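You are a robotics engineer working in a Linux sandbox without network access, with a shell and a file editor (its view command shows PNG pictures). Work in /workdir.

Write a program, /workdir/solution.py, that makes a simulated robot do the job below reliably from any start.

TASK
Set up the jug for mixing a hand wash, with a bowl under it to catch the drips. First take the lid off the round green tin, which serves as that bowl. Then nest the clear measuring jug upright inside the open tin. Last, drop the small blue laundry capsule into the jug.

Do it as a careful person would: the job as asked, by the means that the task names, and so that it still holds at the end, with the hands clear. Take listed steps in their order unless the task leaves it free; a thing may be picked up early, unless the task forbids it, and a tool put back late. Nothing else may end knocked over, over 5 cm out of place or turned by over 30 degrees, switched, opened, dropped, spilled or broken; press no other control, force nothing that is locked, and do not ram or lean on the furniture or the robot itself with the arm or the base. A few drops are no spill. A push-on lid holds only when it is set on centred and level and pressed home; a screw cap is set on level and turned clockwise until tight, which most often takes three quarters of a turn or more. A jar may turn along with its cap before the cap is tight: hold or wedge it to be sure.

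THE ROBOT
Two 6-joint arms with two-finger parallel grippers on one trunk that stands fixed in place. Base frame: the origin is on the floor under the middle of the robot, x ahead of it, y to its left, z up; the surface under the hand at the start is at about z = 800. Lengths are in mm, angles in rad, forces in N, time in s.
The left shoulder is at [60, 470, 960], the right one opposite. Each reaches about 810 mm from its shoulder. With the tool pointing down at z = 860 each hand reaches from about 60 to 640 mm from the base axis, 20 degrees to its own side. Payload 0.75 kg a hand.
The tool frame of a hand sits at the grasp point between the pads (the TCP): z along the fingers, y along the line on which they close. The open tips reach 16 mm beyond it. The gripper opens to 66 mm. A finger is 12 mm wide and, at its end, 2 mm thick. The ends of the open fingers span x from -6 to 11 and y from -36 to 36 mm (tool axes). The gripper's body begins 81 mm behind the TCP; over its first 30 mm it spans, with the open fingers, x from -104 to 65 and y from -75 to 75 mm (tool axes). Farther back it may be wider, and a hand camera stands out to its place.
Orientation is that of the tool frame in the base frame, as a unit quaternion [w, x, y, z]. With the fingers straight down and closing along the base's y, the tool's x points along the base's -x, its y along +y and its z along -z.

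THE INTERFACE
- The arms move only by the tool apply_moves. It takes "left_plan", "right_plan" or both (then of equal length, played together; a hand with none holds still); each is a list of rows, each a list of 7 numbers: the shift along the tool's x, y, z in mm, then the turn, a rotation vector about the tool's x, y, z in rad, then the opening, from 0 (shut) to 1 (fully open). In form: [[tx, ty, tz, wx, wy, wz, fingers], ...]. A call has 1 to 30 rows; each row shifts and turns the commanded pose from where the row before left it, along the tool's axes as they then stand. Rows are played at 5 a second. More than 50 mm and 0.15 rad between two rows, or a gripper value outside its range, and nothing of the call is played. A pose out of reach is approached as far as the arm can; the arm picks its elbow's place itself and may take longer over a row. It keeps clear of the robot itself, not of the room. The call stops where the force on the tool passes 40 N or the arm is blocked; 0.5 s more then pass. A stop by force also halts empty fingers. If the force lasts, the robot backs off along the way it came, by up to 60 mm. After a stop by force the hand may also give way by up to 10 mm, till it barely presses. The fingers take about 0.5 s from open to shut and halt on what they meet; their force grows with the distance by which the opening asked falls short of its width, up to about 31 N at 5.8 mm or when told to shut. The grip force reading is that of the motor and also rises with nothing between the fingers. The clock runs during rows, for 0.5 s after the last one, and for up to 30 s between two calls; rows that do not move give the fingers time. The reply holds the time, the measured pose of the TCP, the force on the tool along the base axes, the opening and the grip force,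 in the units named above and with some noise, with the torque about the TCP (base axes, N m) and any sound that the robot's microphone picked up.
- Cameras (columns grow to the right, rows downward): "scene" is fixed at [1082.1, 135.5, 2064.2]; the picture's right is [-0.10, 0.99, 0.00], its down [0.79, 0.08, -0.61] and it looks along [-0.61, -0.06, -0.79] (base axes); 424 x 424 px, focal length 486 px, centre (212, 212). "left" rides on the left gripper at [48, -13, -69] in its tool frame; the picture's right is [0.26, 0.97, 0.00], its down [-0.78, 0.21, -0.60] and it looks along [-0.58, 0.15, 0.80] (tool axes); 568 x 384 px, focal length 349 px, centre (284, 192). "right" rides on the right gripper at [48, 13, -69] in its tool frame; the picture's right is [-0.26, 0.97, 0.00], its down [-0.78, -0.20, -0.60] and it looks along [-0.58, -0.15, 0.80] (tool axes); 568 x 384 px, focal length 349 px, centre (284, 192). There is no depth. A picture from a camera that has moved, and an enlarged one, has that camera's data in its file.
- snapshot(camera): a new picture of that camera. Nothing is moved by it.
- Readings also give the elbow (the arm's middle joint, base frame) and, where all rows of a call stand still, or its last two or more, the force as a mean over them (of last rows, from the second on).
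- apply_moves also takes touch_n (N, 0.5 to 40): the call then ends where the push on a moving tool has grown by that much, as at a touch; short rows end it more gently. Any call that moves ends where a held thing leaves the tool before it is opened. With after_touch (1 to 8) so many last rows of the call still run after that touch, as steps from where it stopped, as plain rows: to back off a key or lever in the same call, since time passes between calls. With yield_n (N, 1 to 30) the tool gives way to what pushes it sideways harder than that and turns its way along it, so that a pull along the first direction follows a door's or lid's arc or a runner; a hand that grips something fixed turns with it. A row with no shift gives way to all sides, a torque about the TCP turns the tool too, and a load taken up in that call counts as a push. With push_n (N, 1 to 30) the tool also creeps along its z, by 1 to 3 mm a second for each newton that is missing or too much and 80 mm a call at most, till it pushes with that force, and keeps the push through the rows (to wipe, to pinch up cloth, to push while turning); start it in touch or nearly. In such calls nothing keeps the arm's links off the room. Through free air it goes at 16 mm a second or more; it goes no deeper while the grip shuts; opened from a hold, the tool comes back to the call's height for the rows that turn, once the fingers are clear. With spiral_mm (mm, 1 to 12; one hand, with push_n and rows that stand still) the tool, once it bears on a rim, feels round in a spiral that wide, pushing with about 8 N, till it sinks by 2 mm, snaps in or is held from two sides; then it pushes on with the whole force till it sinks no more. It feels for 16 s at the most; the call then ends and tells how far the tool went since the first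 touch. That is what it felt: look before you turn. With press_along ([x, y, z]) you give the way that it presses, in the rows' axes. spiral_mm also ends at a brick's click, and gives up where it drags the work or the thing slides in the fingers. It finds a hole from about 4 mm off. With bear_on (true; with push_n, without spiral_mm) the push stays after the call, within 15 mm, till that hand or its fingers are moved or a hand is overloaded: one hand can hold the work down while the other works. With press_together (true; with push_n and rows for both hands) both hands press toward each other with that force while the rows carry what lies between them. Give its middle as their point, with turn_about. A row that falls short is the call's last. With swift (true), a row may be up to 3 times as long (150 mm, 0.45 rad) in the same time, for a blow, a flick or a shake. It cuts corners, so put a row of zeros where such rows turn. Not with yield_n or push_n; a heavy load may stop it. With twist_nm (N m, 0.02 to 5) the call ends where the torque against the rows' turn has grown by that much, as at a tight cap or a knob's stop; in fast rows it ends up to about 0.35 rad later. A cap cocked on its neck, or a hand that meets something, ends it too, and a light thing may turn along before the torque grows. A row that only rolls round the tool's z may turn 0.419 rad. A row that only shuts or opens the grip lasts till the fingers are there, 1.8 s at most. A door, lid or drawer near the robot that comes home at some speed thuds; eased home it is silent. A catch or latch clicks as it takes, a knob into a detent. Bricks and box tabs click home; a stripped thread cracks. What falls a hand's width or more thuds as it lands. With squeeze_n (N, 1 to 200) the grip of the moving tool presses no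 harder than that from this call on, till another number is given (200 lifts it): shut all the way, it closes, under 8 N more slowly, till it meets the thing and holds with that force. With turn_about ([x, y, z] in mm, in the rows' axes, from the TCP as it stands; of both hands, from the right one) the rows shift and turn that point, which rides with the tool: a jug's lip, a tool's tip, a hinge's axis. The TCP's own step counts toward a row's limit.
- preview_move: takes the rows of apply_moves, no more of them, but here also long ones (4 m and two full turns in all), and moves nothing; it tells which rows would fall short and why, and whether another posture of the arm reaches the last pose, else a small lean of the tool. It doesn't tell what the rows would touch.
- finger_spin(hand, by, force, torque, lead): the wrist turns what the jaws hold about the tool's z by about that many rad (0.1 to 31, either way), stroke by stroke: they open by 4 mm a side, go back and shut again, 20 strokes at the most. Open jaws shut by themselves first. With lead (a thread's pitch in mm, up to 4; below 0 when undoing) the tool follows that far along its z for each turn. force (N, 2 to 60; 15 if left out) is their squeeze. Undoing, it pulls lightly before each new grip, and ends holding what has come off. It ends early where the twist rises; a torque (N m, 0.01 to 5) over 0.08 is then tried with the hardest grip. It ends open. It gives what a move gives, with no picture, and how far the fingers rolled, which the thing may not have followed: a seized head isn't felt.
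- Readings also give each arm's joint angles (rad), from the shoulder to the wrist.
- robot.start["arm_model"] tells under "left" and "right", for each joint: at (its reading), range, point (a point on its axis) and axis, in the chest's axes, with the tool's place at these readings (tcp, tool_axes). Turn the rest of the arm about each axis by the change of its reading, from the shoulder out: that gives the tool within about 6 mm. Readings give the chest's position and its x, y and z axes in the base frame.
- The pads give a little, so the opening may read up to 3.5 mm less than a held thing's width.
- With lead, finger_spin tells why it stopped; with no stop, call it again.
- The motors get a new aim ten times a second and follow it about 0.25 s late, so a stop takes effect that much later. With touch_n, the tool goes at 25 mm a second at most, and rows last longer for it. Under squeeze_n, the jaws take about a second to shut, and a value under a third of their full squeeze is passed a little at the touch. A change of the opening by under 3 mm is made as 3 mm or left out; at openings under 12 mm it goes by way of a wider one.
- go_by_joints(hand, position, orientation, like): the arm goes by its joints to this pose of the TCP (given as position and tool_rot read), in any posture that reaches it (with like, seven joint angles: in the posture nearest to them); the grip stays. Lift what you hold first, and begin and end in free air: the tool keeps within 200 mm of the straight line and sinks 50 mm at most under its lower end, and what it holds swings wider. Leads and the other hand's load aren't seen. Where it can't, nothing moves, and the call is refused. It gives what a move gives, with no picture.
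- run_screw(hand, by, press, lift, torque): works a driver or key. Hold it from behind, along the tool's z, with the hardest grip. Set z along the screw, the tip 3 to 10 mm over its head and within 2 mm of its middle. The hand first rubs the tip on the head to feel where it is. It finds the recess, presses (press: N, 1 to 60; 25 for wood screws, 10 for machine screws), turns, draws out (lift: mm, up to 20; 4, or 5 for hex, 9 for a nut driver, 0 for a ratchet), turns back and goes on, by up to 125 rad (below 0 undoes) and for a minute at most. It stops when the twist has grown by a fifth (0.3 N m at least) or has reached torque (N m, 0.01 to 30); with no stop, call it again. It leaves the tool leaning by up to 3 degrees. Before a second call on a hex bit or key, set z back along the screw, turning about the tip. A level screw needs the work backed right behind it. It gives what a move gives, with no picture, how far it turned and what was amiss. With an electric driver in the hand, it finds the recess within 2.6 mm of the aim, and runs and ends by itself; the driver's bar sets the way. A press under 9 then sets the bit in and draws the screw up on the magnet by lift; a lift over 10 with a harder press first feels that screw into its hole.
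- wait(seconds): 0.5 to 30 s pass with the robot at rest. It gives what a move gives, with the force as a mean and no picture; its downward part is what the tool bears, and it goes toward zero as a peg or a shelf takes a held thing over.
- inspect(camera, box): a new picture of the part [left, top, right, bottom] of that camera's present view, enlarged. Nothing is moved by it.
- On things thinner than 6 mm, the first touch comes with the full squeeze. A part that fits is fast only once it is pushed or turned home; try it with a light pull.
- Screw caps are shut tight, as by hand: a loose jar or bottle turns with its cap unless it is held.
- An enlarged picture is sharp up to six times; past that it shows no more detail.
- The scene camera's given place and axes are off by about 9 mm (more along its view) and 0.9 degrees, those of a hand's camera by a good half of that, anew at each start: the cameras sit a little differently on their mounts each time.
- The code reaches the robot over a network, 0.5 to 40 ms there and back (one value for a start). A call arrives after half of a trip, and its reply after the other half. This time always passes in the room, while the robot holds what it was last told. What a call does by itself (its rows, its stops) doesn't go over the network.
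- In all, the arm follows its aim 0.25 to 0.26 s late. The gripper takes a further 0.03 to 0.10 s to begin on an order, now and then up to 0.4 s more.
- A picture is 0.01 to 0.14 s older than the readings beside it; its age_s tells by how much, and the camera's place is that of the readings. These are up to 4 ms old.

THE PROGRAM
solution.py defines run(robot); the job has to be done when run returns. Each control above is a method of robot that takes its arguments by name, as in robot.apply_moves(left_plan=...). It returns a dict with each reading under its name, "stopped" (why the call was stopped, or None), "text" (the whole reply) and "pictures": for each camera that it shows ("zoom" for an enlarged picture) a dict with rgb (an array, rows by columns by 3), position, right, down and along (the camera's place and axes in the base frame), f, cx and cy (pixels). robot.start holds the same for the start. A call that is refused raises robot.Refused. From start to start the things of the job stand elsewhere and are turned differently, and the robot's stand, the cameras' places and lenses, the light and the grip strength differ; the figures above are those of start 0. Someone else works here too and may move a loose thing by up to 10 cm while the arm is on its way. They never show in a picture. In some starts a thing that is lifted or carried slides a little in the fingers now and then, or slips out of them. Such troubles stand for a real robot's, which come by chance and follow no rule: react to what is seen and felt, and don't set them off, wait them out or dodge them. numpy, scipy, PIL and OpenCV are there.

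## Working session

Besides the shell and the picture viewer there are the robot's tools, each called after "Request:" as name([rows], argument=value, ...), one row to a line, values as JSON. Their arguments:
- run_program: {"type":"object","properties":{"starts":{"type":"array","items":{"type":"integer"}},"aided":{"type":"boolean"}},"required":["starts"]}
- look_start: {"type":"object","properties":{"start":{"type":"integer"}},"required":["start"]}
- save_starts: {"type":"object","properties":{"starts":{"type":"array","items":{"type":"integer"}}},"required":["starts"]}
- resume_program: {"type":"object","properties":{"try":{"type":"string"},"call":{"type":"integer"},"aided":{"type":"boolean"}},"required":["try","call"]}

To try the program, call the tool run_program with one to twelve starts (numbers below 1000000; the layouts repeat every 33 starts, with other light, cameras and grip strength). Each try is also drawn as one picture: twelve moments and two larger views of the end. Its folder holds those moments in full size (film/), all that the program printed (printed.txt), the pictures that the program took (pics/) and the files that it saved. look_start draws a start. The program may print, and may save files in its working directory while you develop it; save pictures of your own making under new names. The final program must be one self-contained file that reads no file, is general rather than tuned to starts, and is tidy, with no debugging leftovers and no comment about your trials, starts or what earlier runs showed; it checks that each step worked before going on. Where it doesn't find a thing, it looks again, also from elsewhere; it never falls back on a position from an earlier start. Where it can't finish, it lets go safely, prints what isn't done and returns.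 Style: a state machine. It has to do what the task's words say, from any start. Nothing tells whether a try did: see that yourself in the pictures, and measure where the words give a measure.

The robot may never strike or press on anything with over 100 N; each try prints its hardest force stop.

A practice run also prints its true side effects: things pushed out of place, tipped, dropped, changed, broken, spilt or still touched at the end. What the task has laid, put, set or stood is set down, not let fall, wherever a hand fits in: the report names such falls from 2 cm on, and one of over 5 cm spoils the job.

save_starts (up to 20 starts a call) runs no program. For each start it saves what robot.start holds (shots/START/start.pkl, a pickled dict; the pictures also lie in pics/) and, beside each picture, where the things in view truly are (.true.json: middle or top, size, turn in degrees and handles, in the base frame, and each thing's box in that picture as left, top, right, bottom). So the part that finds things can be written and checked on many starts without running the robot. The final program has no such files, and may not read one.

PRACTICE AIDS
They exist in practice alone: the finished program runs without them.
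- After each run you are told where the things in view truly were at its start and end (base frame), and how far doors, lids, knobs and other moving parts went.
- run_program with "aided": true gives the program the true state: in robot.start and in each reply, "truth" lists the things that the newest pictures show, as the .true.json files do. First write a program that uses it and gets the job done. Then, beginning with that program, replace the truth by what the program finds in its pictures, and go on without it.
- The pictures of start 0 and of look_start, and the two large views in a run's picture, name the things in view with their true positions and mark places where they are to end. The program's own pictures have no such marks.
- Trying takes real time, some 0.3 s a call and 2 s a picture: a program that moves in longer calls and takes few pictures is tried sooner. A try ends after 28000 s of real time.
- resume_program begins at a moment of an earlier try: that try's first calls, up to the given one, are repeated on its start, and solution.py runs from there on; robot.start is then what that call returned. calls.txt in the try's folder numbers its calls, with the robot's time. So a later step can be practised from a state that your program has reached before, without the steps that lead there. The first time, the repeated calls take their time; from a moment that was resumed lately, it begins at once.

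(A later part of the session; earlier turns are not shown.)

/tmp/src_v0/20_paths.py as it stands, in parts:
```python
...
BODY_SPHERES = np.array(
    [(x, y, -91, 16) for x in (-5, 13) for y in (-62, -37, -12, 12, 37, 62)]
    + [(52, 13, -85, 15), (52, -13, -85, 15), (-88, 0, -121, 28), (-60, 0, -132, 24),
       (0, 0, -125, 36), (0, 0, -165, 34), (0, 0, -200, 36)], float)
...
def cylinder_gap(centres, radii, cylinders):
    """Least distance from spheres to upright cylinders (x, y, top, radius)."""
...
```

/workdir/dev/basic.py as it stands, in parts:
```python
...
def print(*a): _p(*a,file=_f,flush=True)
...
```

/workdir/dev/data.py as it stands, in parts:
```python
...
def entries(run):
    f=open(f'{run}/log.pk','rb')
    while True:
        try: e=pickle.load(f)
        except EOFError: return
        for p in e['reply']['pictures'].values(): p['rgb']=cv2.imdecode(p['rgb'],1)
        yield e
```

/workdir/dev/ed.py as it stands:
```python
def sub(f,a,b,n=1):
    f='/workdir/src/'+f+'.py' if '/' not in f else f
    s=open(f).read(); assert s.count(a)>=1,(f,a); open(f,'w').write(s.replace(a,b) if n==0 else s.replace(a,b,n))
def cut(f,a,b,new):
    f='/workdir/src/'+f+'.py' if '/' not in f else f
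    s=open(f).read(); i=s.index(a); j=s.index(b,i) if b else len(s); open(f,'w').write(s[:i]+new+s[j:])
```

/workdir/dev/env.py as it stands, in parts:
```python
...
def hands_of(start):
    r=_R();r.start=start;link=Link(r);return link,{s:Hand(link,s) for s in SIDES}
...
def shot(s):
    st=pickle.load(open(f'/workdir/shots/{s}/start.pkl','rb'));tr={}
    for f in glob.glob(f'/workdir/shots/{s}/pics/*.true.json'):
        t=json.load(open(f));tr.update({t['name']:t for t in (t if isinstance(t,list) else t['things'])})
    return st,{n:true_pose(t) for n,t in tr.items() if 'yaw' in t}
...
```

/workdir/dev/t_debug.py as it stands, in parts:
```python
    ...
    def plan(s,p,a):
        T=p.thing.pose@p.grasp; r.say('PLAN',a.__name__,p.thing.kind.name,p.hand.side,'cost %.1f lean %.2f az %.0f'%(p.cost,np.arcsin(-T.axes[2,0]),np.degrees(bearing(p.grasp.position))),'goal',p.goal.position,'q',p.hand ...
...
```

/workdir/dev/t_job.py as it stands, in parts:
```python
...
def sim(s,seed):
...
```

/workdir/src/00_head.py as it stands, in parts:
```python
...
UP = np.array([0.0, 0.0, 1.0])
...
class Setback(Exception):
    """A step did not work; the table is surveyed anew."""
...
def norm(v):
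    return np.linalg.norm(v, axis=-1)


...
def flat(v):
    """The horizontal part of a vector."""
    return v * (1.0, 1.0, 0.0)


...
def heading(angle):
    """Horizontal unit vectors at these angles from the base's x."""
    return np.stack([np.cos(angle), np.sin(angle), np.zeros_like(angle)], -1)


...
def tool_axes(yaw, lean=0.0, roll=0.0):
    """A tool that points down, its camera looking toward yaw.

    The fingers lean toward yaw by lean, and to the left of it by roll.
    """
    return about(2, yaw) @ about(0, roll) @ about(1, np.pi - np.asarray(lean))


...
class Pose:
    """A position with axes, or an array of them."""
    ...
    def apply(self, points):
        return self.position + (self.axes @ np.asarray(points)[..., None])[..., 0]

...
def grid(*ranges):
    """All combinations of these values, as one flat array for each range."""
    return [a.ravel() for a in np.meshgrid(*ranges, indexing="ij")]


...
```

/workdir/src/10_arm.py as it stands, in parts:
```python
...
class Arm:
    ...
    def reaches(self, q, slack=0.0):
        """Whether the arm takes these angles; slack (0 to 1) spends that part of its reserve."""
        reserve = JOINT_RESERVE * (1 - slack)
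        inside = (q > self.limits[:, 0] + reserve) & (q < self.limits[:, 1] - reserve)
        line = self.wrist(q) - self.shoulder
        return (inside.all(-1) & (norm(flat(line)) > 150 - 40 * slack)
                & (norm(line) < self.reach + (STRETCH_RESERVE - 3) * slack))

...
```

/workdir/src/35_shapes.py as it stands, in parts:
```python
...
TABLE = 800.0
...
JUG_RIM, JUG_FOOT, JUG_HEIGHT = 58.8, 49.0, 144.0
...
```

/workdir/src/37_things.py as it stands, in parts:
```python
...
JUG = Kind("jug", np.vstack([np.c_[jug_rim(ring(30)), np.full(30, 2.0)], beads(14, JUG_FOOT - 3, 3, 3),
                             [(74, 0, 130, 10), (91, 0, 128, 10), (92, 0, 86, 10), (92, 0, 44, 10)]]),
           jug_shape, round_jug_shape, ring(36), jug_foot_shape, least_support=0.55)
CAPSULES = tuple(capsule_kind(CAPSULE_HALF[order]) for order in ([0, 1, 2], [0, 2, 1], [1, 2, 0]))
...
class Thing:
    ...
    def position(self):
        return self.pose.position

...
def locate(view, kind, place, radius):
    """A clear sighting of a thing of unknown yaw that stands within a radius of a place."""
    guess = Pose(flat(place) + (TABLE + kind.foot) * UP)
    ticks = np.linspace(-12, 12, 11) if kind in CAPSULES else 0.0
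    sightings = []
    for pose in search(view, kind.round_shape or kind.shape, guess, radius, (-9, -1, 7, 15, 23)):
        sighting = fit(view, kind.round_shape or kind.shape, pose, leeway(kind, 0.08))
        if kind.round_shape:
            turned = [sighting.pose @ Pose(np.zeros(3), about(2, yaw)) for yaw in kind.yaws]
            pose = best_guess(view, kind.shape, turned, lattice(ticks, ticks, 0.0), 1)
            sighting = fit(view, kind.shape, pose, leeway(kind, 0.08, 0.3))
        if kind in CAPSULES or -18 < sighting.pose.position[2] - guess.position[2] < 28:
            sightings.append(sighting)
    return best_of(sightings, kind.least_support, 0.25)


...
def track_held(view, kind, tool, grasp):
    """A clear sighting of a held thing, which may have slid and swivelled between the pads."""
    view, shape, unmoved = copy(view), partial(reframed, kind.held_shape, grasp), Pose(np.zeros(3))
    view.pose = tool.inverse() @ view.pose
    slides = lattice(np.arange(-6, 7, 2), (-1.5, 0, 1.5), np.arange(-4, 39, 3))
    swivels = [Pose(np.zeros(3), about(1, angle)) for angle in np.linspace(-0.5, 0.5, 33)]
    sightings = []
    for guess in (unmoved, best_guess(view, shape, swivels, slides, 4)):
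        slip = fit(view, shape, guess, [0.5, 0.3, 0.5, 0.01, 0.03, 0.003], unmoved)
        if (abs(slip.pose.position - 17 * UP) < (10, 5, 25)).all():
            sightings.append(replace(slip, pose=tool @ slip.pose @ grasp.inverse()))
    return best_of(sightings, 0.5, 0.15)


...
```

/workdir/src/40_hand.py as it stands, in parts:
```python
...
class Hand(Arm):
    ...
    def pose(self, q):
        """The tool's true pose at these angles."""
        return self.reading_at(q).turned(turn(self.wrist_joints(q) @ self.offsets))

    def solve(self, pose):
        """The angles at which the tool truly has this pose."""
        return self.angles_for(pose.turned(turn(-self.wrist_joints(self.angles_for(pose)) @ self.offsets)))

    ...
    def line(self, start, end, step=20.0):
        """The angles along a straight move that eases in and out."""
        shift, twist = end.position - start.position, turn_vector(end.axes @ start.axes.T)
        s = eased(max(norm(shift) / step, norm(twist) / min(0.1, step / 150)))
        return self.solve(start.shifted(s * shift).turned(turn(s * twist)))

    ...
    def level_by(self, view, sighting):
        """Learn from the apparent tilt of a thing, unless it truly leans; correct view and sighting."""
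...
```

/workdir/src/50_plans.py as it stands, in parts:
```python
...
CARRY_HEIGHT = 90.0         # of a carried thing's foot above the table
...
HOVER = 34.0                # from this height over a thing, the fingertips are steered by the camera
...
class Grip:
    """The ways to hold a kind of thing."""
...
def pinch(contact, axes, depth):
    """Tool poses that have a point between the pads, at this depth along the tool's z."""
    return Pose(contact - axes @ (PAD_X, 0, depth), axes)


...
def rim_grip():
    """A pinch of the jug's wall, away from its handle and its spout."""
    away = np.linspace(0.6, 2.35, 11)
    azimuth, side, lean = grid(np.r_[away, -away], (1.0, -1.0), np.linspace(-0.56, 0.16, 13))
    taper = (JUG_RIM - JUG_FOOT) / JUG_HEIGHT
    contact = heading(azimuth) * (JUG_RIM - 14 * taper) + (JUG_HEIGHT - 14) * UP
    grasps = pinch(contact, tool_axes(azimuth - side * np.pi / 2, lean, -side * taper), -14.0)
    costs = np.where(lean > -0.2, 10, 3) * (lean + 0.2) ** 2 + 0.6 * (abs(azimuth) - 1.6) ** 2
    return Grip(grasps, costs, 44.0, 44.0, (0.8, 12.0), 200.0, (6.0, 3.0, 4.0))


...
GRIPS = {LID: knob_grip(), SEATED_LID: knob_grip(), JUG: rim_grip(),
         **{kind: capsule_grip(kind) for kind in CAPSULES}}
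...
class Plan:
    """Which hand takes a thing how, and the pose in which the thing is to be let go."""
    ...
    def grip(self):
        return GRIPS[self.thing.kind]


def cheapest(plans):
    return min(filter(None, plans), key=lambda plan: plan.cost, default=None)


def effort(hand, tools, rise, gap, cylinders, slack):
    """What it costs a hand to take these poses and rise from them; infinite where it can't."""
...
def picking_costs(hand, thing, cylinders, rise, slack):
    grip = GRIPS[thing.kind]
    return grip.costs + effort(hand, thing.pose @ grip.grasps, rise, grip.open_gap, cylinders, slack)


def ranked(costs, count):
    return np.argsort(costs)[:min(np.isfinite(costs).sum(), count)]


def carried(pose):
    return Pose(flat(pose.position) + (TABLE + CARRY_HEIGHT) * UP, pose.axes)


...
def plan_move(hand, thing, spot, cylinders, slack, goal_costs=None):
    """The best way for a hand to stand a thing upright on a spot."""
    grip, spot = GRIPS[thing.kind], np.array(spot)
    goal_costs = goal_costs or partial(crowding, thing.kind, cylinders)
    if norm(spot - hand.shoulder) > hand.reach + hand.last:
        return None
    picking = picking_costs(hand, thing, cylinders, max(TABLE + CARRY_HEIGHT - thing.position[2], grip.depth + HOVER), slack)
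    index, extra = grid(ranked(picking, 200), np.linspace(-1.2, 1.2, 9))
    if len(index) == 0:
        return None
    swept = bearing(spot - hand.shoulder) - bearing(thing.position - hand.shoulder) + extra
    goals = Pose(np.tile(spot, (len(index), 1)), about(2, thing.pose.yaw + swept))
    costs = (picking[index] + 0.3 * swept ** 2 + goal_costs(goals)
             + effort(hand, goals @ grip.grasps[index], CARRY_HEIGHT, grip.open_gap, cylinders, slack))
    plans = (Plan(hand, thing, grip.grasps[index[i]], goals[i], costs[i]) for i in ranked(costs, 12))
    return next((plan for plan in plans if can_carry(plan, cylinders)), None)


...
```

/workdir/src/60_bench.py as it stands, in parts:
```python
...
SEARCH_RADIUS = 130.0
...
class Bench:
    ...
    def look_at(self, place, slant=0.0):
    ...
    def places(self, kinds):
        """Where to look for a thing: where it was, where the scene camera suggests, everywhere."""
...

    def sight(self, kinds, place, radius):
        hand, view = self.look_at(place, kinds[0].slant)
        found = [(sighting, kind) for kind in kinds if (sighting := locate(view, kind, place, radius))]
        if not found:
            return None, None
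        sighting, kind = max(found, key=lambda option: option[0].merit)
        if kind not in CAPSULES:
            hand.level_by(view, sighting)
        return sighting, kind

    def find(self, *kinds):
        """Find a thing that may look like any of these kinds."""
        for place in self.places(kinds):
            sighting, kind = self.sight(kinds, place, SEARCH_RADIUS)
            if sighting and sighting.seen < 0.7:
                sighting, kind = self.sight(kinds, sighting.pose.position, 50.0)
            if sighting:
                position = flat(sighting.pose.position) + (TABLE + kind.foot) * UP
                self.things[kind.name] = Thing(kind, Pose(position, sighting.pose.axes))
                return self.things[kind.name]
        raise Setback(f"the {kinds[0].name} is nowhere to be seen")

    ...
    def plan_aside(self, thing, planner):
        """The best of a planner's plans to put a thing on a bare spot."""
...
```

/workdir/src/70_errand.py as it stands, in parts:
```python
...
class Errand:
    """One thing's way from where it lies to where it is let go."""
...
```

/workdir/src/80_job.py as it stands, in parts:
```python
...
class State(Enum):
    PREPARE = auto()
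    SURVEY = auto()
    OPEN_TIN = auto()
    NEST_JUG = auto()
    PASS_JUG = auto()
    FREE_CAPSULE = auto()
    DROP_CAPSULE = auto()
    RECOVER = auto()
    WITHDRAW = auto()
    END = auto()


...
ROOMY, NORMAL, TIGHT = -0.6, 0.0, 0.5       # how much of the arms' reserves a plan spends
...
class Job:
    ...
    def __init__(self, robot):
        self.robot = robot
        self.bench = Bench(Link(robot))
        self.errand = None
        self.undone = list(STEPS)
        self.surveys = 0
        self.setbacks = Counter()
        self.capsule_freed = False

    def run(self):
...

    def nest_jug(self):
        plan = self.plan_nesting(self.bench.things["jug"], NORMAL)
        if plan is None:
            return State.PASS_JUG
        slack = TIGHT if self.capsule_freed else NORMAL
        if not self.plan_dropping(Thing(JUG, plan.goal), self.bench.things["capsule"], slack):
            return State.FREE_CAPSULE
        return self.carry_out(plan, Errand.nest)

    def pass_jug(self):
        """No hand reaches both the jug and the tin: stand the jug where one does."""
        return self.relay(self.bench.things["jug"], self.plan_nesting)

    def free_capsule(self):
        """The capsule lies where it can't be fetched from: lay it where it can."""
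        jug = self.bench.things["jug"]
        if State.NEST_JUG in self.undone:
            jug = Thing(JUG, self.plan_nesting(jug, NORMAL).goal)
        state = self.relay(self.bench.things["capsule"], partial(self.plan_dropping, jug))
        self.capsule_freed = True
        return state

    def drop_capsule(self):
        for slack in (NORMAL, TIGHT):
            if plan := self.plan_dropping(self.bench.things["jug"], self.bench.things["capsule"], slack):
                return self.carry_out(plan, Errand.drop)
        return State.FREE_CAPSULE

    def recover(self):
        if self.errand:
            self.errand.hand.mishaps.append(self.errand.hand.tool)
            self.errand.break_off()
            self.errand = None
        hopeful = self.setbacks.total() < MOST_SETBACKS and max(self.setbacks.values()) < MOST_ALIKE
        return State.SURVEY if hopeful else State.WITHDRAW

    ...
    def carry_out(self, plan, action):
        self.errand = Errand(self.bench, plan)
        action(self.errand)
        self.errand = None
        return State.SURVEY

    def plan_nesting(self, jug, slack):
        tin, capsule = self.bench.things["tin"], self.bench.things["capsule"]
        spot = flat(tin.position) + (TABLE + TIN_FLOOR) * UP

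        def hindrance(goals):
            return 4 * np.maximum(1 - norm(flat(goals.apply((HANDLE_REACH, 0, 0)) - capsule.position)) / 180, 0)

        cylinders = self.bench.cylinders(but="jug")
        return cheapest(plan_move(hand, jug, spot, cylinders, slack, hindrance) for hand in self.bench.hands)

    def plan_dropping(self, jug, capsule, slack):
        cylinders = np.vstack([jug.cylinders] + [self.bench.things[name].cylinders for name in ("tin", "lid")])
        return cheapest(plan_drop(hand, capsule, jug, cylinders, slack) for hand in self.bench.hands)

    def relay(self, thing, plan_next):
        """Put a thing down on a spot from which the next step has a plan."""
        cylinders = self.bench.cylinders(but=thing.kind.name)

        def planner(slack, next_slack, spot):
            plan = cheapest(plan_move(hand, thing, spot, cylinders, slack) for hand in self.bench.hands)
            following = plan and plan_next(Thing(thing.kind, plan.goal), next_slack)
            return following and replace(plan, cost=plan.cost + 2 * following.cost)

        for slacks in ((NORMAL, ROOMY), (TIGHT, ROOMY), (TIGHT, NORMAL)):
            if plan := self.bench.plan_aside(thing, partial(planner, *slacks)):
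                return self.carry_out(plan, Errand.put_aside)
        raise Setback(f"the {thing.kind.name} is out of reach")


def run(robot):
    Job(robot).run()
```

```bash
cd /workdir/dev && cat env.py wrap.py sumr.py lg.sh dbg.py replay.py && python3 - <<'E'
from env import *
for s in range(33):
    st,P=shot(s)
    print(s,'tin',P['mending tin'].position[:2].round(),'jug',P['measuring jug'].position[:2].round(),int(np.degrees(P['measuring jug'].yaw)),'cap',P['laundry capsule'].position[:2].round())
E
```

```text
import sys,glob,pickle,json,time,os
sys.path.insert(0,'/workdir/dev')
from data import *
for _f in sorted(glob.glob('/workdir/src/*.py')): exec(compile(open(_f).read(),_f,'exec'))
np.set_printoptions(precision=1,suppress=True,linewidth=200)
def tool_of(state,h):
    q=state[h+'_tool_rot'];return Pose(np.array(state[h+'_position']),Rotation.from_quat(q[1:]+q[:1]).as_matrix())
def true_pose(t):
    y=np.radians(t['yaw']);p=np.array([*t['centre'][:2],t['foot_top_z'][0]])
    if t['name']=='measuring jug': p=p-14*heading(y)
    return Pose(p,about(2,y))
def items(pat):
    for run in sorted(glob.glob('/workdir/runs/'+pat)):
        for e in entries(run):
            if e['name'] in('snapshot','inspect'):
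                e['run']=os.path.basename(run);e['cam']=e['args']['camera'];e['pic']=list(e['reply']['pictures'].values())[0]
                e['shut']='lid' not in e['truth'] or e['truth']['lid']['foot_top_z'][0]>830 and e['truth']['lid']['foot_top_z'][0]<850
                yield e
def draw(view,shape,pose,text='',im=None,col=(255,0,0)):
    im=lab(view.rgb,text) if im is None else im
    for c in shape(pose.inverse().apply(view.pose.position)):
        _,px,n=trace(view,c,pose.position,pose.axes);w=c.weight*np.ones(len(px));s=view.sees(px)
        for p,a,b in zip(px,w,s):
            if a>0 and abs(p).max()<3000: cv2.circle(im,(int(p[0]*8),int(p[1]*8)),10,col if b else (0,0,255),-1,cv2.LINE_AA,3)
    return im
def crop(im,view,P,mm,size=256):
    u=view.project(P);k=size/(2*mm*view.scale(P));return cv2.warpAffine(im,np.array([[k,0,size/2-k*u[0]],[0,k,size/2-k*u[1]]]),(size,size),flags=cv2.INTER_AREA)
class _R: pass
def hands_of(start):
    r=_R();r.start=start;link=Link(r);return link,{s:Hand(link,s) for s in SIDES}
def hviews(pat):
    """entries with calibrated hand views"""
    for run in sorted(glob.glob('/workdir/runs/'+pat)):
        link,H=hands_of(next(entries(run))['reply'])
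        for e in items(os.path.basename(run)):
            link.readings=e['state']
            if e['cam']=='scene': e['view']=View(e['pic'])
            else:
                h=e['hand']=H[e['cam']]
                link.picture=lambda c:e['pic']
                if e['tag']=='fingers': assert h.calibrate()
                e['view']=h.look()
            e['H']=H
            yield e
def shade(im,view):
    im=im.copy();c,_=cv2.findContours(1-view.valid,cv2.RETR_LIST,cv2.CHAIN_APPROX_NONE);cv2.drawContours(im,c,-1,(0,120,255),1);return im
def shot(s):
    st=pickle.load(open(f'/workdir/shots/{s}/start.pkl','rb'));tr={}
    for f in glob.glob(f'/workdir/shots/{s}/pics/*.true.json'):
        t=json.load(open(f));tr.update({t['name']:t for t in (t if isinstance(t,list) else t['things'])})
    return st,{n:true_pose(t) for n,t in tr.items() if 'yaw' in t}
def show(p):
    if not p: return '      ---      '
    T=p.thing.pose@p.grasp;q=p.hand.solve(T)
    return f"{p.hand.side[0]} c{p.cost:4.1f} l{np.arcsin(-T.axes[2,0]):5.2f} az{np.degrees(bearing(p.grasp.position)):4.0f} q5 {q[5]:4.1f}"
"""dev only: logs every call of the robot"""
import pickle,builtins,traceback,time,cv2,numpy as np
class Logged:
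    def __init__(s,robot):
        s._r=robot;s.start=robot.start;s.Refused=robot.Refused;s.n=0;s.state=robot.start;s.truth={}
        s.f=open('log.pk','wb');s.out=open('out.txt','w');s._put('start',{},robot.start)
    def _put(s,name,k,r):
        if 'left_position' in r: s.state=r
        for t in r.get('truth',[]): s.truth[t['name']]=t
        r=dict(r);r['pictures']={c:dict(p,rgb=cv2.imencode('.png',p['rgb'])[1]) for c,p in r.get('pictures',{}).items()}
        pickle.dump(dict(n=s.n,name=name,args=k,reply=r,tag=getattr(s,'_tag',''),truth=dict(s.truth),state={a:b for a,b in s.state.items() if a not in('pictures','truth','text')}),s.f);s.f.flush()
    def __getattr__(s,name):
        if name.startswith('_'): raise AttributeError(name)
        def f(**k):
            r=getattr(s._r,name)(**k);s.n+=1;s._put(name,k,r)
            import re
            x=[l for l in r['text'].split('\n') if not re.match(r'(left_|right_|clock|chest|taken|\d\.\d+ times|(left|right) joints allow|stops so far)',l)]
            if x: s.say('  !!',[l[:130] for l in x])
            return r
        return f
    def say(s,*a): builtins.print(s.n,*a,file=s.out,flush=True)
import sys,glob,re
cap=int(sys.argv[2]) if len(sys.argv)>2 else 8
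for d in sorted(glob.glob('/workdir/runs/'+sys.argv[1]),key=lambda d:(d.split('_start')[0],int(re.findall(r'\d+',d)[-1]))):
    L=open(d+'/out.txt').read().split('\n')
    print(d.split('/')[-1],' '.join(l.split()[2][:4] for l in L if ' STATE ' in l and 'SURVEY' not in l and 'PREPARE' not in l)[:90],L[-2][:80])
    X=[l for l in L if re.search(r'PRINT|!!|calib.*False|locate (jug|tin)\d+ NO|track\w* \w+ NO|Error',l) and 'pop' not in l and 'thud' not in l]
    for l in X[:cap]: print('    ',re.sub(' +',' ',l)[:130])
    if len(X)>cap: print('     ...',len(X))
#!/bin/bash
# lg.sh run from to [grep]
awk -v a=$2 -v b=$3 '$1+0>=a && $1+0<=b' /workdir/runs/$1/out.txt | grep -E "${4:-.}" | sed -E 's/([0-9]{2,})\.[0-9]?([] ])/\1\2/g; s/ [0-9.]+s$//; s/\[ +/[/g' | tr -s ' ' | cut -c1-135 | head -${5:-70}
import sys,glob,cv2,numpy as np
sys.path.insert(0,'/workdir/dev');from data import sheet
# usage: dbg.py cols width run:ids ...   (ids like 3,5-9)
ims=[]
for a in sys.argv[3:]:
    run,ids=a.split(':');d=sorted(glob.glob('/workdir/runs/'+run))[-1]
    for t in ids.split(','):
        lo,_,hi=t.partition('-')
        for i in range(int(lo),int(hi or lo)+1):
            im=cv2.imread(f'{d}/dbg/{i:03d}.jpg')
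            if im is not None: ims.append(im[...,::-1])
sheet(ims,int(sys.argv[1]),int(sys.argv[2]))
from env import *
KN={('lid',0):LID,('lid',46):SEATED_LID,('tin',0):TIN,('jug',0):JUG,('capsule',0):CAPSULES[0]}
def calls(pat,fn=None,kind=None,ids=None):
    for run in sorted(glob.glob('/workdir/runs/'+pat)):
        want={}
        for f in sorted(glob.glob(run+'/dbg/*.pk')):
            i=int(f[-6:-3]);n,name,vp,valid,args,vn=pickle.load(open(f,'rb'))
            if (fn and name!=fn) or (kind and args[0][1]!=kind) or (ids and i not in ids): continue
            a=[Thing(KN[z[1],int(z[2])],Pose(z[3],z[4])) if z[0]=='T' else KN[z[1],int(z[2])] if z[0]=='K' else Pose(z[1],z[2]) if z[0]=='P' else z[1] for z in args]
            want.setdefault(vn,[]).append((i,name,vp,valid,a))
        if not want: continue
        with open(run+'/log.pk','rb') as f:
            while want:
                e=pickle.load(f)
                for i,name,vp,valid,a in want.pop(e['n'],[]):
                    p=dict(list(e['reply']['pictures'].values())[0]);p['rgb']=cv2.imdecode(p['rgb'],1)
                    v=View(p,Pose(*vp));v.valid=cv2.imdecode(valid,0)
                    yield os.path.basename(run)+':%d'%i,v,globals()[name],a,e
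def brief(s): return 'NO' if not s else f"{s.support:.2f}/{s.seen:.2f} {s.pose.position} t{np.degrees(s.pose.tilt):.1f} y{np.degrees(s.pose.yaw):.0f}"
0 tin [ 370. -344.] jug [ 327. -135.] 135 cap [485. -98.]
1 tin [ 448. -130.] jug [318. 126.] -154 cap [458.  -9.]
2 tin [ 370. -174.] jug [293.  16.] 6 cap [474.  30.]
3 tin [ 370. -147.] jug [327. 128.] 44 cap [502. -40.]
4 tin [320. -86.] jug [300. 169.] 85 cap [432. 130.]
5 tin [370.  41.] jug [327. 425.] -177 cap [440. 161.]
6 tin [ 320. -167.] jug [271. 104.] 122 cap [437.  10.]
7 tin [320.  -9.] jug [405. 253.] -167 cap [437. -31.]
8 tin [ 370. -299.] jug [ 338. -126.] -1 cap [ 499. -115.]
9 tin [370.  13.] jug [448. 252.] 119 cap [492. -10.]
10 tin [ 320. -187.] jug [372.  69.] -154 cap [ 465. -173.]
11 tin [370.  35.] jug [299. 399.] 73 cap [379. 162.]
12 tin [370. -83.] jug [353. 234.] -79 cap [514. 161.]
13 tin [ 370. -276.] jug [312.  -2.] 8 cap [ 525. -136.]
14 tin [ 370. -204.] jug [324. 139.] -162 cap [ 525. -140.]
15 tin [ 320. -130.] jug [300.  46.] 78 cap [471. -59.]
16 tin [ 422. -130.] jug [357. 228.] -113 cap [530.   8.]
17 tin [ 370. -325.] jug [329.  -6.] 119 cap [ 538. -150.]
18 tin [ 420. -146.] jug [461. 118.] -153 cap [ 532. -123.]
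19 tin [ 370. -265.] jug [342.  66.] -147 cap [519. -98.]
20 tin [370. -76.] jug [353. 118.] -89 cap [508.  12.]
21 tin [370. -28.] jug [349. 247.] 4 cap [488. 139.]
22 tin [370. -47.] jug [337. 336.] 117 cap [523. 217.]
23 tin [370. -39.] jug [331. 267.] -144 cap [469. 183.]
24 tin [ 420. -248.] jug [385.  36.] 128 cap [ 569. -213.]
25 tin [470. -97.] jug [444. 125.] 100 cap [571. 135.]
26 tin [420. -43.] jug [353. 177.] 84 cap [592. -40.]
27 tin [ 401. -130.] jug [364. 118.] 59 cap [517. 102.]
28 tin [370. -84.] jug [361. 233.] 78 cap [495. 103.]
29 tin [ 370. -210.] jug [323.  69.] -177 cap [ 516. -226.]
30 tin [440. -80.] jug [475. 162.] 175 cap [508.  52.]
31 tin [ 370. -105.] jug [437.  98.] -16 cap [501. -87.]
32 tin [ 320. -303.] jug [284. -45.] -96 cap [ 485. -107.]
```

View /workdir/shots/25/pics/000_scene.png

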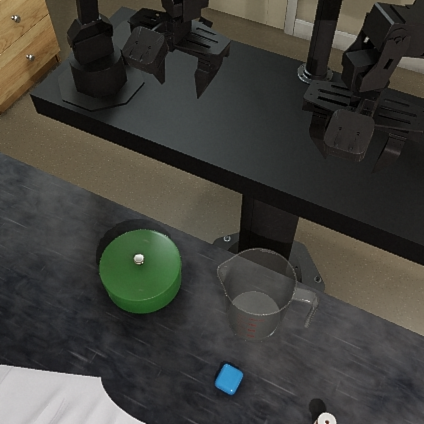

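```bash
cd /workdir/dev && cat > /tmp/x.py <<'E'
import t_job
from t_job import *
import env
def mk(lo,n):
    away = np.linspace(0.6, 2.35, 11)
    azimuth, side, lean = grid(np.r_[away, -away], (1.0, -1.0), np.linspace(lo, 0.16, n))
    taper = (JUG_RIM - JUG_FOOT) / JUG_HEIGHT
    contact = heading(azimuth) * (JUG_RIM - 14 * taper) + (JUG_HEIGHT - 14) * UP
    grasps = pinch(contact, tool_axes(azimuth - side * np.pi / 2, lean, -side * taper), -14.0)
    costs = np.where(lean > -0.2, 10, 3) * (lean + 0.2) ** 2 + 0.6 * (abs(azimuth) - 1.6) ** 2
    return Grip(grasps, costs, 44.0, 44.0, (0.8, 12.0), 200.0, (6.0, 3.0, 4.0))
for lo,n in((-.56,13),(-.68,15),(-.8,17),(-.92,19)):
    GRIPS[JUG]=mk(lo,n)
    for s in(25,30): print(lo,s,sim(s,0),flush=True)
for s in range(33):
    st,P=shot(s);l,H=hands_of(st);print(s,H['left'].shoulder,end='; ')
E
python3 - < /tmp/x.py
```

```text
-0.56 25 (False, ['put_:lidR0.2@500,-290', 'FAIL the jug is out of reach'], 3.734618663787842)
-0.56 30 (False, ['put_:lidR0.2@480,-270', 'FAIL the jug is out of reach'], 3.975295305252075)
-0.68 25 (True, ['put_:lidR0.2@500,-290', 'put_:jugL2.7@440,70', 'nest:jugR1.3', 'drop:capL4.7'], 1.3341295719146729)
-0.68 30 (True, ['put_:lidR0.2@480,-270', 'nest:jugL1.5', 'drop:capL4.4'], 0.1690049171447754)
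-0.8 25 (True, ['put_:lidR0.2@500,-290', 'put_:jugL2.7@440,70', 'nest:jugR1.3', 'drop:capL4.7'], 1.4027743339538574)
-0.8 30 (True, ['put_:lidR0.2@480,-270', 'nest:jugL1.4', 'drop:capL4.4'], 0.18033671379089355)
-0.92 25 (True, ['put_:lidR0.2@500,-290', 'nest:jugR2.7', 'drop:capL4.7'], 0.1615464687347412)
-0.92 30 (True, ['put_:lidR0.2@480,-270', 'nest:jugL1.4', 'drop:capL4.4'], 0.1823875904083252)
0 [ 60.1 470.1 959.9]; 1 [ 59.9 469.8 960. ]; 2 [ 59.9 469.9 960. ]; 3 [ 59.9 470.1 959.9]; 4 [ 59.8 469.9 960. ]; 5 [ 60.  470.1 959.9]; 6 [ 60.1 470.  960. ]; 7 [ 60.  470.  960.2]; 8 [ 59.9 470.  960.1]; 9 [ 60.  470.1 960.2]; 10 [ 60.  470.1 960.1]; 11 [ 60.1 470.1 960.1]; 12 [ 60.  470.  959.9]; 13 [ 60.1 470.1 959.8]; 14 [ 60. 470. 960.]; 15 [ 60.1 469.9 960.1]; 16 [ 59.9 469.9 959.9]; 17 [ 59.8 469.9 960. ]; 18 [ 60.  470.1 960. ]; 19 [ 59.9 470.  960. ]; 20 [ 60.1 470.2 959.8]; 21 [ 60.  470.2 960. ]; 22 [ 60.1 470.1 960.2]; 23 [ 60.  469.9 960. ]; 24 [ 60.  470.1 959.9]; 25 [ 59.9 469.8 960. ]; 26 [ 59.9 469.9 959.8]; 27 [ 60.1 469.9 960. ]; 28 [ 59.9 470.  960. ]; 29 [ 60. 470. 960.]; 30 [ 60.  470.2 960.1]; 31 [ 60.1 469.9 960.1]; 32 [ 60.1 470.  960.1]; 
```

```bash
cd /workdir/dev && cat > /tmp/x.py <<'E'
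from ed import *
sub('50_plans','np.linspace(-0.56, 0.16, 13))','np.linspace(-0.8, 0.16, 17))')
sub('50_plans','''    costs = np.where(lean > -0.2, 10, 3) * (lean + 0.2) ** 2 + 0.6 * (abs(azimuth) - 1.6) ** 2
''','''    costs = (np.where(lean > -0.2, 10, 3) * (lean + 0.2) ** 2 + 12 * np.minimum(lean + 0.5, 0) ** 2
             + 0.6 * (abs(azimuth) - 1.6) ** 2)
''')
from env import *
g=GRIPS[JUG];J=Thing(JUG,Pose(np.zeros(3)))
room=cylinder_gap(g.grasps[:,None].apply(BODY_SPHERES[:,:3]),BODY_SPHERES[:,3],J.cylinders)
print(room.reshape(22,2,17).min((0,1)))
E
python3 - < /tmp/x.py; (timeout 550 python3 t_job.py '[0,1,2,3]' > /tmp/a.txt & timeout 550 python3 t_job.py '[4,5,6,7]' > /tmp/b.txt; wait; cat /tmp/a.txt /tmp/b.txt | cut -c1-200)
```

```text
[17.7 20.8 24.  26.5 29.3 32.7 35.1 37.4 39.4 41.1 42.6 43.9 44.5 41.8 38.7 35.6 32.4]
0 16 put_:lidR0.0@380,-320 put_:jugL0.7@350,40 nest:jugR0.3 drop:capL5.5 3s
0 18 put_:lidR0.0@440,-340 put_:jugL0.7@390,20 put_:capR7.3@560,-480 nest:jugR0.2 drop:capR1.4 3s
0 25 put_:lidR0.2@500,-290 put_:jugL3.4@440,70 nest:jugR1.6 drop:capL4.7 1s
0 26 put_:lidR0.2@500,-220 put_:capR8.0@540,-420 nest:jugL0.7 drop:capR2.0 2s
0 30 put_:lidR0.2@480,-270 put_:jugL4.2@520,180 nest:jugL1.9 drop:capL4.4 1s
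2 25 put_:lidR0.2@500,-290 put_:jugL3.5@440,70 (jug->396,140) put_:jugL3.4@440,70 nest:jugR1.9 drop:capL5.3 3s
3 18 put_:lidR0.0@440,-340 put_:jugL0.6@390,20 put_:capR8.4@570,-240 (jug->321,1) nest:jugR0.0 drop:capR1.6 3s
0 of 132 failed
6 25 put_:lidR0.2@500,-290 put_:jugL4.2@440,70 (jug->421,145) put_:jugL4.2@440,70 nest:jugR1.8 drop:capL4.4 2s
7 1 put_:lidR0.0@490,-320 (jug->357,73) put_:capR7.9@280,-80 put_:jugL4.2@390,100 put_:jugL4.6@420,90 put_:jugL4.6@420,90 put_:jugL4.2@420,80 put_:jugL4.2@420,80 put_:jugL4.4@430,80 put_:jugL3.8@430,7
1 of 132 failed
```

```bash
cd /workdir/dev && cat > /tmp/x.py <<'E'
from ed import *
sub('50_plans','ranked(picking, 200)','ranked(picking, 600)')
sub('50_plans','''    picking = picking_costs(hand, thing, cylinders, max(TABLE + CARRY_HEIGHT - thing.position[2], grip.depth + HOVER), slack)
''','''    rise = max(TABLE + CARRY_HEIGHT - thing.position[2], grip.depth + HOVER)
    picking = picking_costs(hand, thing, cylinders, rise, slack)
''')
from t_job import *
import env
cc=env.can_carry
def spy(plan,cyl):
    r=cc(plan,cyl)
    if plan.thing.kind is JUG and abs(plan.goal.position[2]-804)<1:
        path = plan.hand.line(carried(plan.thing.pose) @ plan.grasp, carried(plan.goal) @ plan.grasp)
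        K[(bool(r),bool(abs(np.diff(path, axis=0)).max(initial=0) < 0.3),bool(plan.hand.reaches(path, 0.6).all()))]+=1
    return r
K=Counter();env.can_carry=spy
print(sim(1,7),K);print(sim(30,0),K)
E
python3 - < /tmp/x.py
```

```text
(False, ['put_:lidR0.0@490,-320', '(jug->357,73)', 'put_:capR7.9@280,-80', 'put_:jugL4.2@390,100', 'put_:jugL4.6@420,90', 'put_:jugL4.6@420,90', 'put_:jugL4.2@420,80', 'put_:jugL4.2@420,80', 'put_:jugL4.4@430,80', 'put_:jugL3.8@430,70'], 64.4397132396698) Counter({(False, False, False): 2164, (True, True, True): 65})
(True, ['put_:lidR0.2@480,-270', 'nest:jugL1.9', 'drop:capL4.4'], 0.17298436164855957) Counter({(False, False, False): 2164, (True, True, True): 66})
```

```bash
cd /workdir/dev && cat > /tmp/x.py <<'E'
from ed import *
sub('50_plans','''    costs = (picking[index] + 0.3 * swept ** 2 + goal_costs(goals)
             + effort(hand, goals @ grip.grasps[index], CARRY_HEIGHT, grip.open_gap, cylinders, slack))
    plans = (Plan(hand, thing, grip.grasps[index[i]], goals[i], costs[i]) for i in ranked(costs, 12))
''','''    grasps = grip.grasps[index]
    costs = (picking[index] + 0.3 * swept ** 2 + goal_costs(goals)
             + effort(hand, goals @ grasps, CARRY_HEIGHT, grip.open_gap, cylinders, slack))
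    costs[abs(hand.solve(goals @ grasps) - hand.solve(thing.pose @ grasps)).max(-1) > np.pi] = np.inf
    plans = (Plan(hand, thing, grasps[i], goals[i], costs[i]) for i in ranked(costs, 20))
''')
sub('80_job','''        self.capsule_freed = False
''','''        self.relayed = set()
''')
cut('80_job','    def nest_jug(self):','    def drop_capsule','''    def nest_jug(self):
        plan = self.plan_nesting(self.bench.things["jug"], self.slack_for("jug"))
        if plan is None:
            return State.PASS_JUG
        if not self.plan_dropping(Thing(JUG, plan.goal), self.bench.things["capsule"], self.slack_for("capsule")):
            return State.FREE_CAPSULE
        return self.carry_out(plan, Errand.nest)

    def pass_jug(self):
        """No hand reaches both the jug and the tin: stand the jug where one does."""
        return self.relay(self.bench.things["jug"], self.plan_nesting)

    def free_capsule(self):
        """The capsule lies where it can't be fetched from: lay it where it can."""
        jug = self.bench.things["jug"]
        if State.NEST_JUG in self.undone:
            jug = Thing(JUG, self.plan_nesting(jug, self.slack_for("jug")).goal)
        return self.relay(self.bench.things["capsule"], partial(self.plan_dropping, jug))

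''')
sub('80_job','''    def plan_nesting(self''','''    def slack_for(self, name):
        """A thing that has been relayed already is rather fetched at a stretch than relayed again."""
        return TIGHT if name in self.relayed else NORMAL

    def plan_nesting(self''')
sub('80_job','''            if plan := self.bench.plan_aside(thing, partial(planner, *slacks)):
''','''            if plan := self.bench.plan_aside(thing, partial(planner, *slacks)):
                self.relayed.add(thing.kind.name)
''')
E
python3 - < /tmp/x.py; (timeout 570 python3 t_job.py '[0,8,9,10,11,12]' > /tmp/a.txt & timeout 570 python3 t_job.py '[7,13,14,15,16,17]' > /tmp/b.txt; wait; cat /tmp/a.txt /tmp/b.txt | cut -c1-200)
```

```text
0 16 put_:lidR0.0@380,-320 put_:jugL0.7@350,40 nest:jugR0.3 drop:capL5.5 6s
0 18 put_:lidR0.0@440,-340 put_:jugL0.7@390,20 put_:capR7.3@560,-480 nest:jugR0.2 drop:capR1.4 4s
0 25 put_:lidR0.2@500,-290 put_:jugL3.4@440,70 nest:jugR1.6 drop:capL4.7 2s
0 26 put_:lidR0.2@500,-220 put_:capR8.0@540,-420 nest:jugL0.7 drop:capR2.0 2s
10 18 put_:lidR0.0@440,-340 put_:jugL0.7@390,20 put_:capR7.4@570,-490 (jug->299,47) nest:jugR0.1 drop:capR1.5 5s
12 1 put_:lidR0.0@490,-320 (jug->368,54) FAIL the capsule is out of reach 2s
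1 of 198 failed
13 1 put_:lidR0.0@490,-320 (jug->312,191) put_:jugL0.7@310,70 put_:capL12.4@450,70 nest:jugR0.3 drop:capR3.8 11s
13 26 put_:lidR0.2@500,-220 (cap->540,-44) FAIL the capsule is out of reach 3s
15 18 put_:lidR0.0@440,-340 (jug->447,184) put_:jugL0.5@390,30 put_:capR7.8@560,-480 nest:jugR0.2 drop:capR1.4 7s
16 26 put_:lidR0.2@500,-220 (cap->538,-61) FAIL the capsule is out of reach 3s
2 of 198 failed
```

```bash
cd /workdir/dev && cat > /tmp/x.py <<'E'
from ed import *
sub('80_job','''    PASS_JUG = auto()
    FREE_CAPSULE = auto()
    DROP_CAPSULE = auto()
''','''    DROP_CAPSULE = auto()
    RELAY = auto()
''')
sub('80_job','''        self.relayed = set()
''','''        self.detour = None
        self.relayed = set()
''')
cut('80_job','    def nest_jug(self):','    def recover','''    def nest_jug(self):
        jug, capsule = self.bench.things["jug"], self.bench.things["capsule"]
        plan = self.plan_nesting(jug, self.slack_for("jug"))
        if plan is None:
            self.detour = self.plan_relay(jug, self.plan_nesting)
            if self.detour is None:
                raise Setback("the jug is out of reach")
            return State.RELAY
        plan_dropping = partial(self.plan_dropping, Thing(JUG, plan.goal))
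        if plan_dropping(capsule, self.slack_for("capsule")) is None:
            self.detour = self.plan_relay(capsule, plan_dropping)
            if self.detour:
                return State.RELAY
        return self.carry_out(plan, Errand.nest)

    def drop_capsule(self):
        jug, capsule = self.bench.things["jug"], self.bench.things["capsule"]
        for slack in (NORMAL, TIGHT):
            if plan := self.plan_dropping(jug, capsule, slack):
                return self.carry_out(plan, Errand.drop)
        self.detour = self.plan_relay(capsule, partial(self.plan_dropping, jug))
        if self.detour is None:
            raise Setback("the capsule is out of reach")
        return State.RELAY

    def relay(self):
        """No hand can take a thing straight to its goal: put it where one can."""
        self.relayed.add(self.detour.thing.kind.name)
        return self.carry_out(self.detour, Errand.put_aside)

''')
cut('80_job','    def relay(self, thing','def run(robot)','''    def plan_relay(self, thing, plan_next):
        """A plan to put a thing on a spot from which the next step has a plan."""
        cylinders = self.bench.cylinders(but=thing.kind.name)

        def planner(slack, next_slack, spot):
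            plan = cheapest(plan_move(hand, thing, spot, cylinders, slack) for hand in self.bench.hands)
            following = plan and plan_next(Thing(thing.kind, plan.goal), next_slack)
            return following and replace(plan, cost=plan.cost + 2 * following.cost)

        for slacks in ((NORMAL, ROOMY), (TIGHT, ROOMY), (TIGHT, NORMAL), (TIGHT, TIGHT)):
            if plan := self.bench.plan_aside(thing, partial(planner, *slacks)):
                return plan
        return None


''')
sub('37_things','[0.5, 0.3, 0.5, 0.01, 0.03, 0.003]','[1.0, 0.5, 2.0, 0.01, 0.03, 0.003]')
cut('60_bench','    def sight(self','            if sighting:\n','''    def sight(self, kinds, place, radius, more_slant=0.0):
        hand, view = self.look_at(place, kinds[0].slant + more_slant)
        found = [(sighting, kind) for kind in kinds if (sighting := locate(view, kind, place, radius))]
        if not found:
            return None, None
        sighting, kind = max(found, key=lambda option: option[0].merit)
        if kind not in CAPSULES:
            hand.level_by(view, sighting)
        return sighting, kind

    def find(self, *kinds):
        """Find a thing that may look like any of these kinds; one that is partly hidden is viewed again."""
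        for place in self.places(kinds):
            sighting, kind = self.sight(kinds, place, SEARCH_RADIUS)
            for radius, more_slant in ((50.0, 0.0), (20.0, 0.35)):
                if sighting and sighting.seen < 0.7:
                    sighting, kind = self.sight(kinds, sighting.pose.position, radius, more_slant)
''')
sub('37_things','''        if kind in CAPSULES or -18 < sighting.pose.position[2] - guess.position[2] < 28:
''','''        shift = sighting.pose.position - guess.position
        if norm(flat(shift)) < 1.3 * radius and (kind in CAPSULES or -18 < shift[2] < 28):
''')
E
python3 - < /tmp/x.py; python3 t_job.py '[12]' '[1]'; cd ..; grep -h " locate " runs/01[4-7]*/out.txt | grep " ok " | awk '{split($6,a,"/"); print $4, (a[2]<0.7?"low":"hi")}' | sort | uniq -c; grep -h " locate " runs/01[4-7]*/out.txt | grep " ok " | awk '{split($6,a,"/"); if (a[2]<0.7) print}' | head -20;  python3 - <<'E'
import sys;sys.path.insert(0,'dev')
from data import *
for e in entries('/workdir/runs/016_start113'): t=e['truth']
print(t['measuring jug'])
E
```

```text
0 of 1 failed
    207 capsule0 hi
      2 capsule0 low
     66 jug0 hi
      5 jug0 low
     79 lid0 hi
     18 lid46 hi
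     78 tin0 hi
86  #32 locate jug0 ok 0.92/0.65 [288.6 270.4 798.5] tilt 0.2 yaw -132 err [-0.8 -3.  -1.5] 1.5s
156  #66 locate capsule0 ok 0.67/0.47 [ 341.3 -416.1  799. ] tilt 0.1 yaw 117 err [ -53.7 -156.1   -1. ] 0.2s
156  #67 locate capsule0 ok 0.65/0.47 [ 340.9 -415.2  792.8] tilt 0.1 yaw 123 err [ -54.1 -155.2   -7.2] 0.2s
170  #73 locate jug0 ok 0.55/0.34 [ 396.5 -200.9  821.3] tilt 10.4 yaw 120 err [41.5  9.5 65.3] 1.4s
184  #78 locate jug0 ok 0.58/0.51 [ 398.7 -198.2  798.1] tilt 9.6 yaw 29 err [43.7 12.1 42.1] 1.3s
78  #29 locate jug0 ok 0.89/0.67 [324.5  66.1 803. ] tilt 0.2 yaw -21 err [-0.7  5.3  3. ] 1.4s
111  #45 locate jug0 ok 0.69/0.57 [435.6  23.8 799.4] tilt 0.2 yaw -110 err [ 3.5 -6.8 -0.6] 1.3s
{'name': 'measuring jug', 'centre': [344.0, -219.0, 881.0], 'size': [173.0, 120.0, 145.0], 'yaw': -142.0, 'tilt': 44, 'foot_top_z': [756.0, 1006.0], 'handles': [[287.0, -260.0, 842.0]]}
```

```bash
cd /workdir && grep -l "#66 locate capsule0 ok 0.67" runs/*/out.txt; cat src/*.py dev/t_debug.py > solution.py; python3 dev/dbg.py 3 500 '016_start113:66,67,68,73,78,79'
```

```text
runs/013_start16/out.txt
runs/015_start26/out.txt
```

View /workdir/v/a.png

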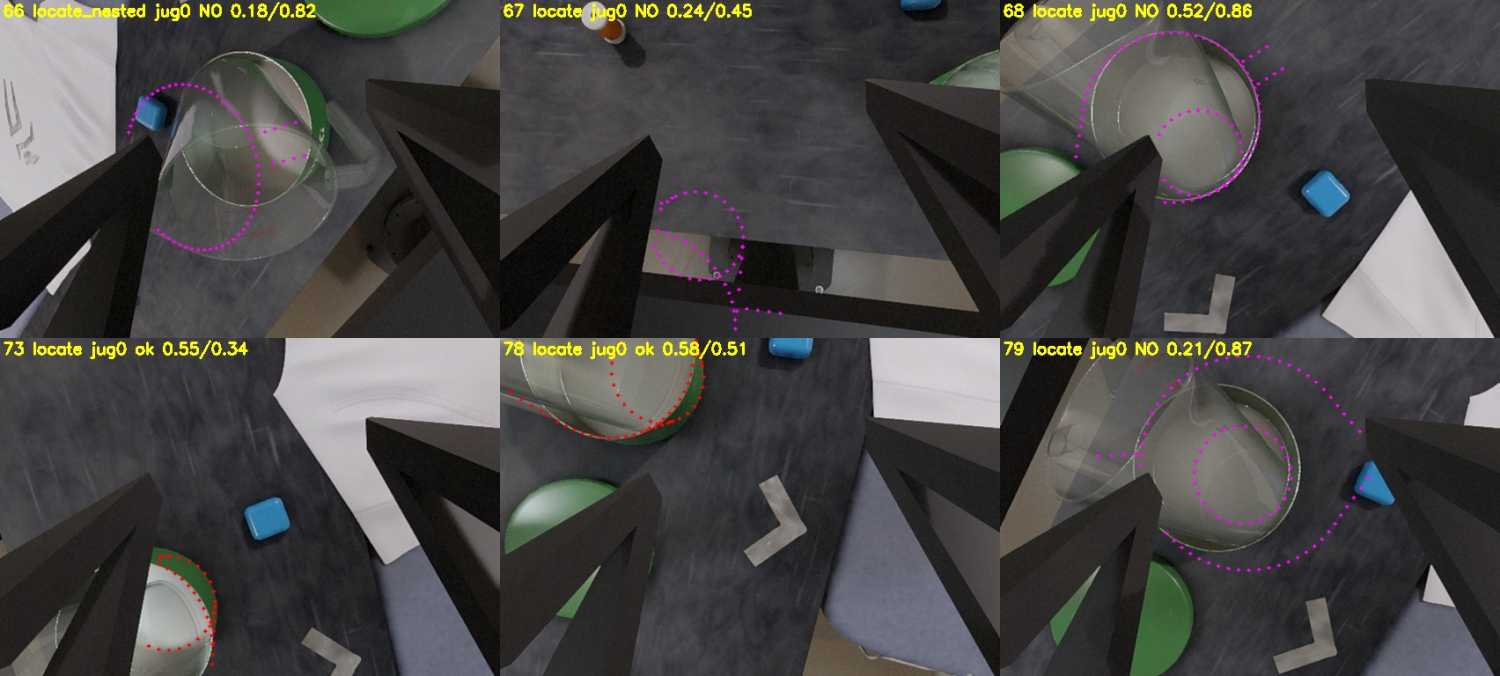

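```bash
cd /workdir && for k in jug0 tin0 lid0 lid46; do echo $k $(grep -h " locate $k ok" runs/01[2-7]*/out.txt | awk '{print $6}' | sort | head -12); done; echo nested $(grep -h " locate_nested jug0 ok" runs/01[4-7]*/out.txt | awk '{print $6}' | sort | head -12);  echo nestedNO $(grep -h " locate_nested jug0 NO" runs/01[4-7]*/out.txt | awk '{print $6}' | sort -r | head -8); grep -l "#66 locate capsule0 ok 0.67/0.47" runs/*/out.txt; dev/lg.sh 015_start26 150 162 "#|STATE"; python3 dev/dbg.py 3 500 '015_start26:65,66,68'
```

```text
jug0 0.55/0.34 0.57/0.85 0.57/0.88 0.58/0.51 0.58/0.86 0.58/0.93 0.59/0.84 0.60/0.84 0.60/0.84 0.60/0.84 0.60/0.85 0.60/0.85
tin0 0.69/1.00 0.70/1.00 0.70/1.00 0.70/1.00 0.70/1.00 0.72/1.00 0.73/0.94 0.75/0.94 0.75/0.97 0.75/1.00 0.75/1.00 0.75/1.00
lid0 0.83/1.00 0.84/1.00 0.84/1.00 0.84/1.00 0.84/1.00 0.84/1.00 0.85/1.00 0.85/1.00 0.85/1.00 0.85/1.00 0.86/1.00 0.86/1.00
lid46 0.88/0.85 0.89/0.94 0.90/0.85 0.90/0.87 0.90/0.93 0.90/1.00 0.90/1.00 0.91/0.88 0.91/0.93 0.91/0.99 0.91/1.00 0.91/1.00
nested 0.76/0.62 0.79/0.75 0.80/0.69 0.81/0.65 0.82/0.68 0.82/0.75 0.84/0.69 0.85/0.54 0.85/0.56 0.85/0.72 0.86/0.74 0.87/0.72
nestedNO 0.40/1.00 0.35/0.83 0.30/0.64 0.30/0.62 0.28/0.40 0.27/0.58 0.25/0.53 0.25/0.47
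runs/015_start26/out.txt
152 #60 locate lid46 NONE
152 #61 locate lid0 ok 0.89/1.00 [491 -218 805] tilt 0.6 yaw 0 err [-0.6 1.1 5.6]
154 #62 locate tin0 ok 0.82/1.00 [422 -40 799] tilt 0.2 yaw 0 err [4.3 1.1 -0.3]
154 #63 track tin0 ok 0.82/1.00 [422 -40 799] tilt 0.1 yaw 0 err [4.2 1.2 -0.2]
154 #64 locate_nested jug0 ok 0.89/0.69 [420 -41 807] tilt 0.5 yaw 99 err [4. 1.9 3.4]
156 #65 locate capsule0 ok 0.94/1.00 [395 -259 798] tilt 0.2 yaw 19 err [0.8 0.8 -1.9]
156 #66 locate capsule0 ok 0.67/0.47 [341 -416 799 ] tilt 0.1 yaw 117 err [-53 -156 -1. ]
156 #67 locate capsule0 ok 0.65/0.47 [340 -415 792] tilt 0.1 yaw 123 err [-54 -155 -7.2]
156 STATE DROP_CAPSULE t=268
159 #68 track capsule0 ok 0.91/0.94 [394 -256 799] tilt 0.5 yaw 19 err [-0.4 4. -0.4]
161 #69 track capsule0 ok 0.92/1.00 [394 -255 799] tilt 1.1 yaw 20 err [-0.5 4.1 -0.1]
```

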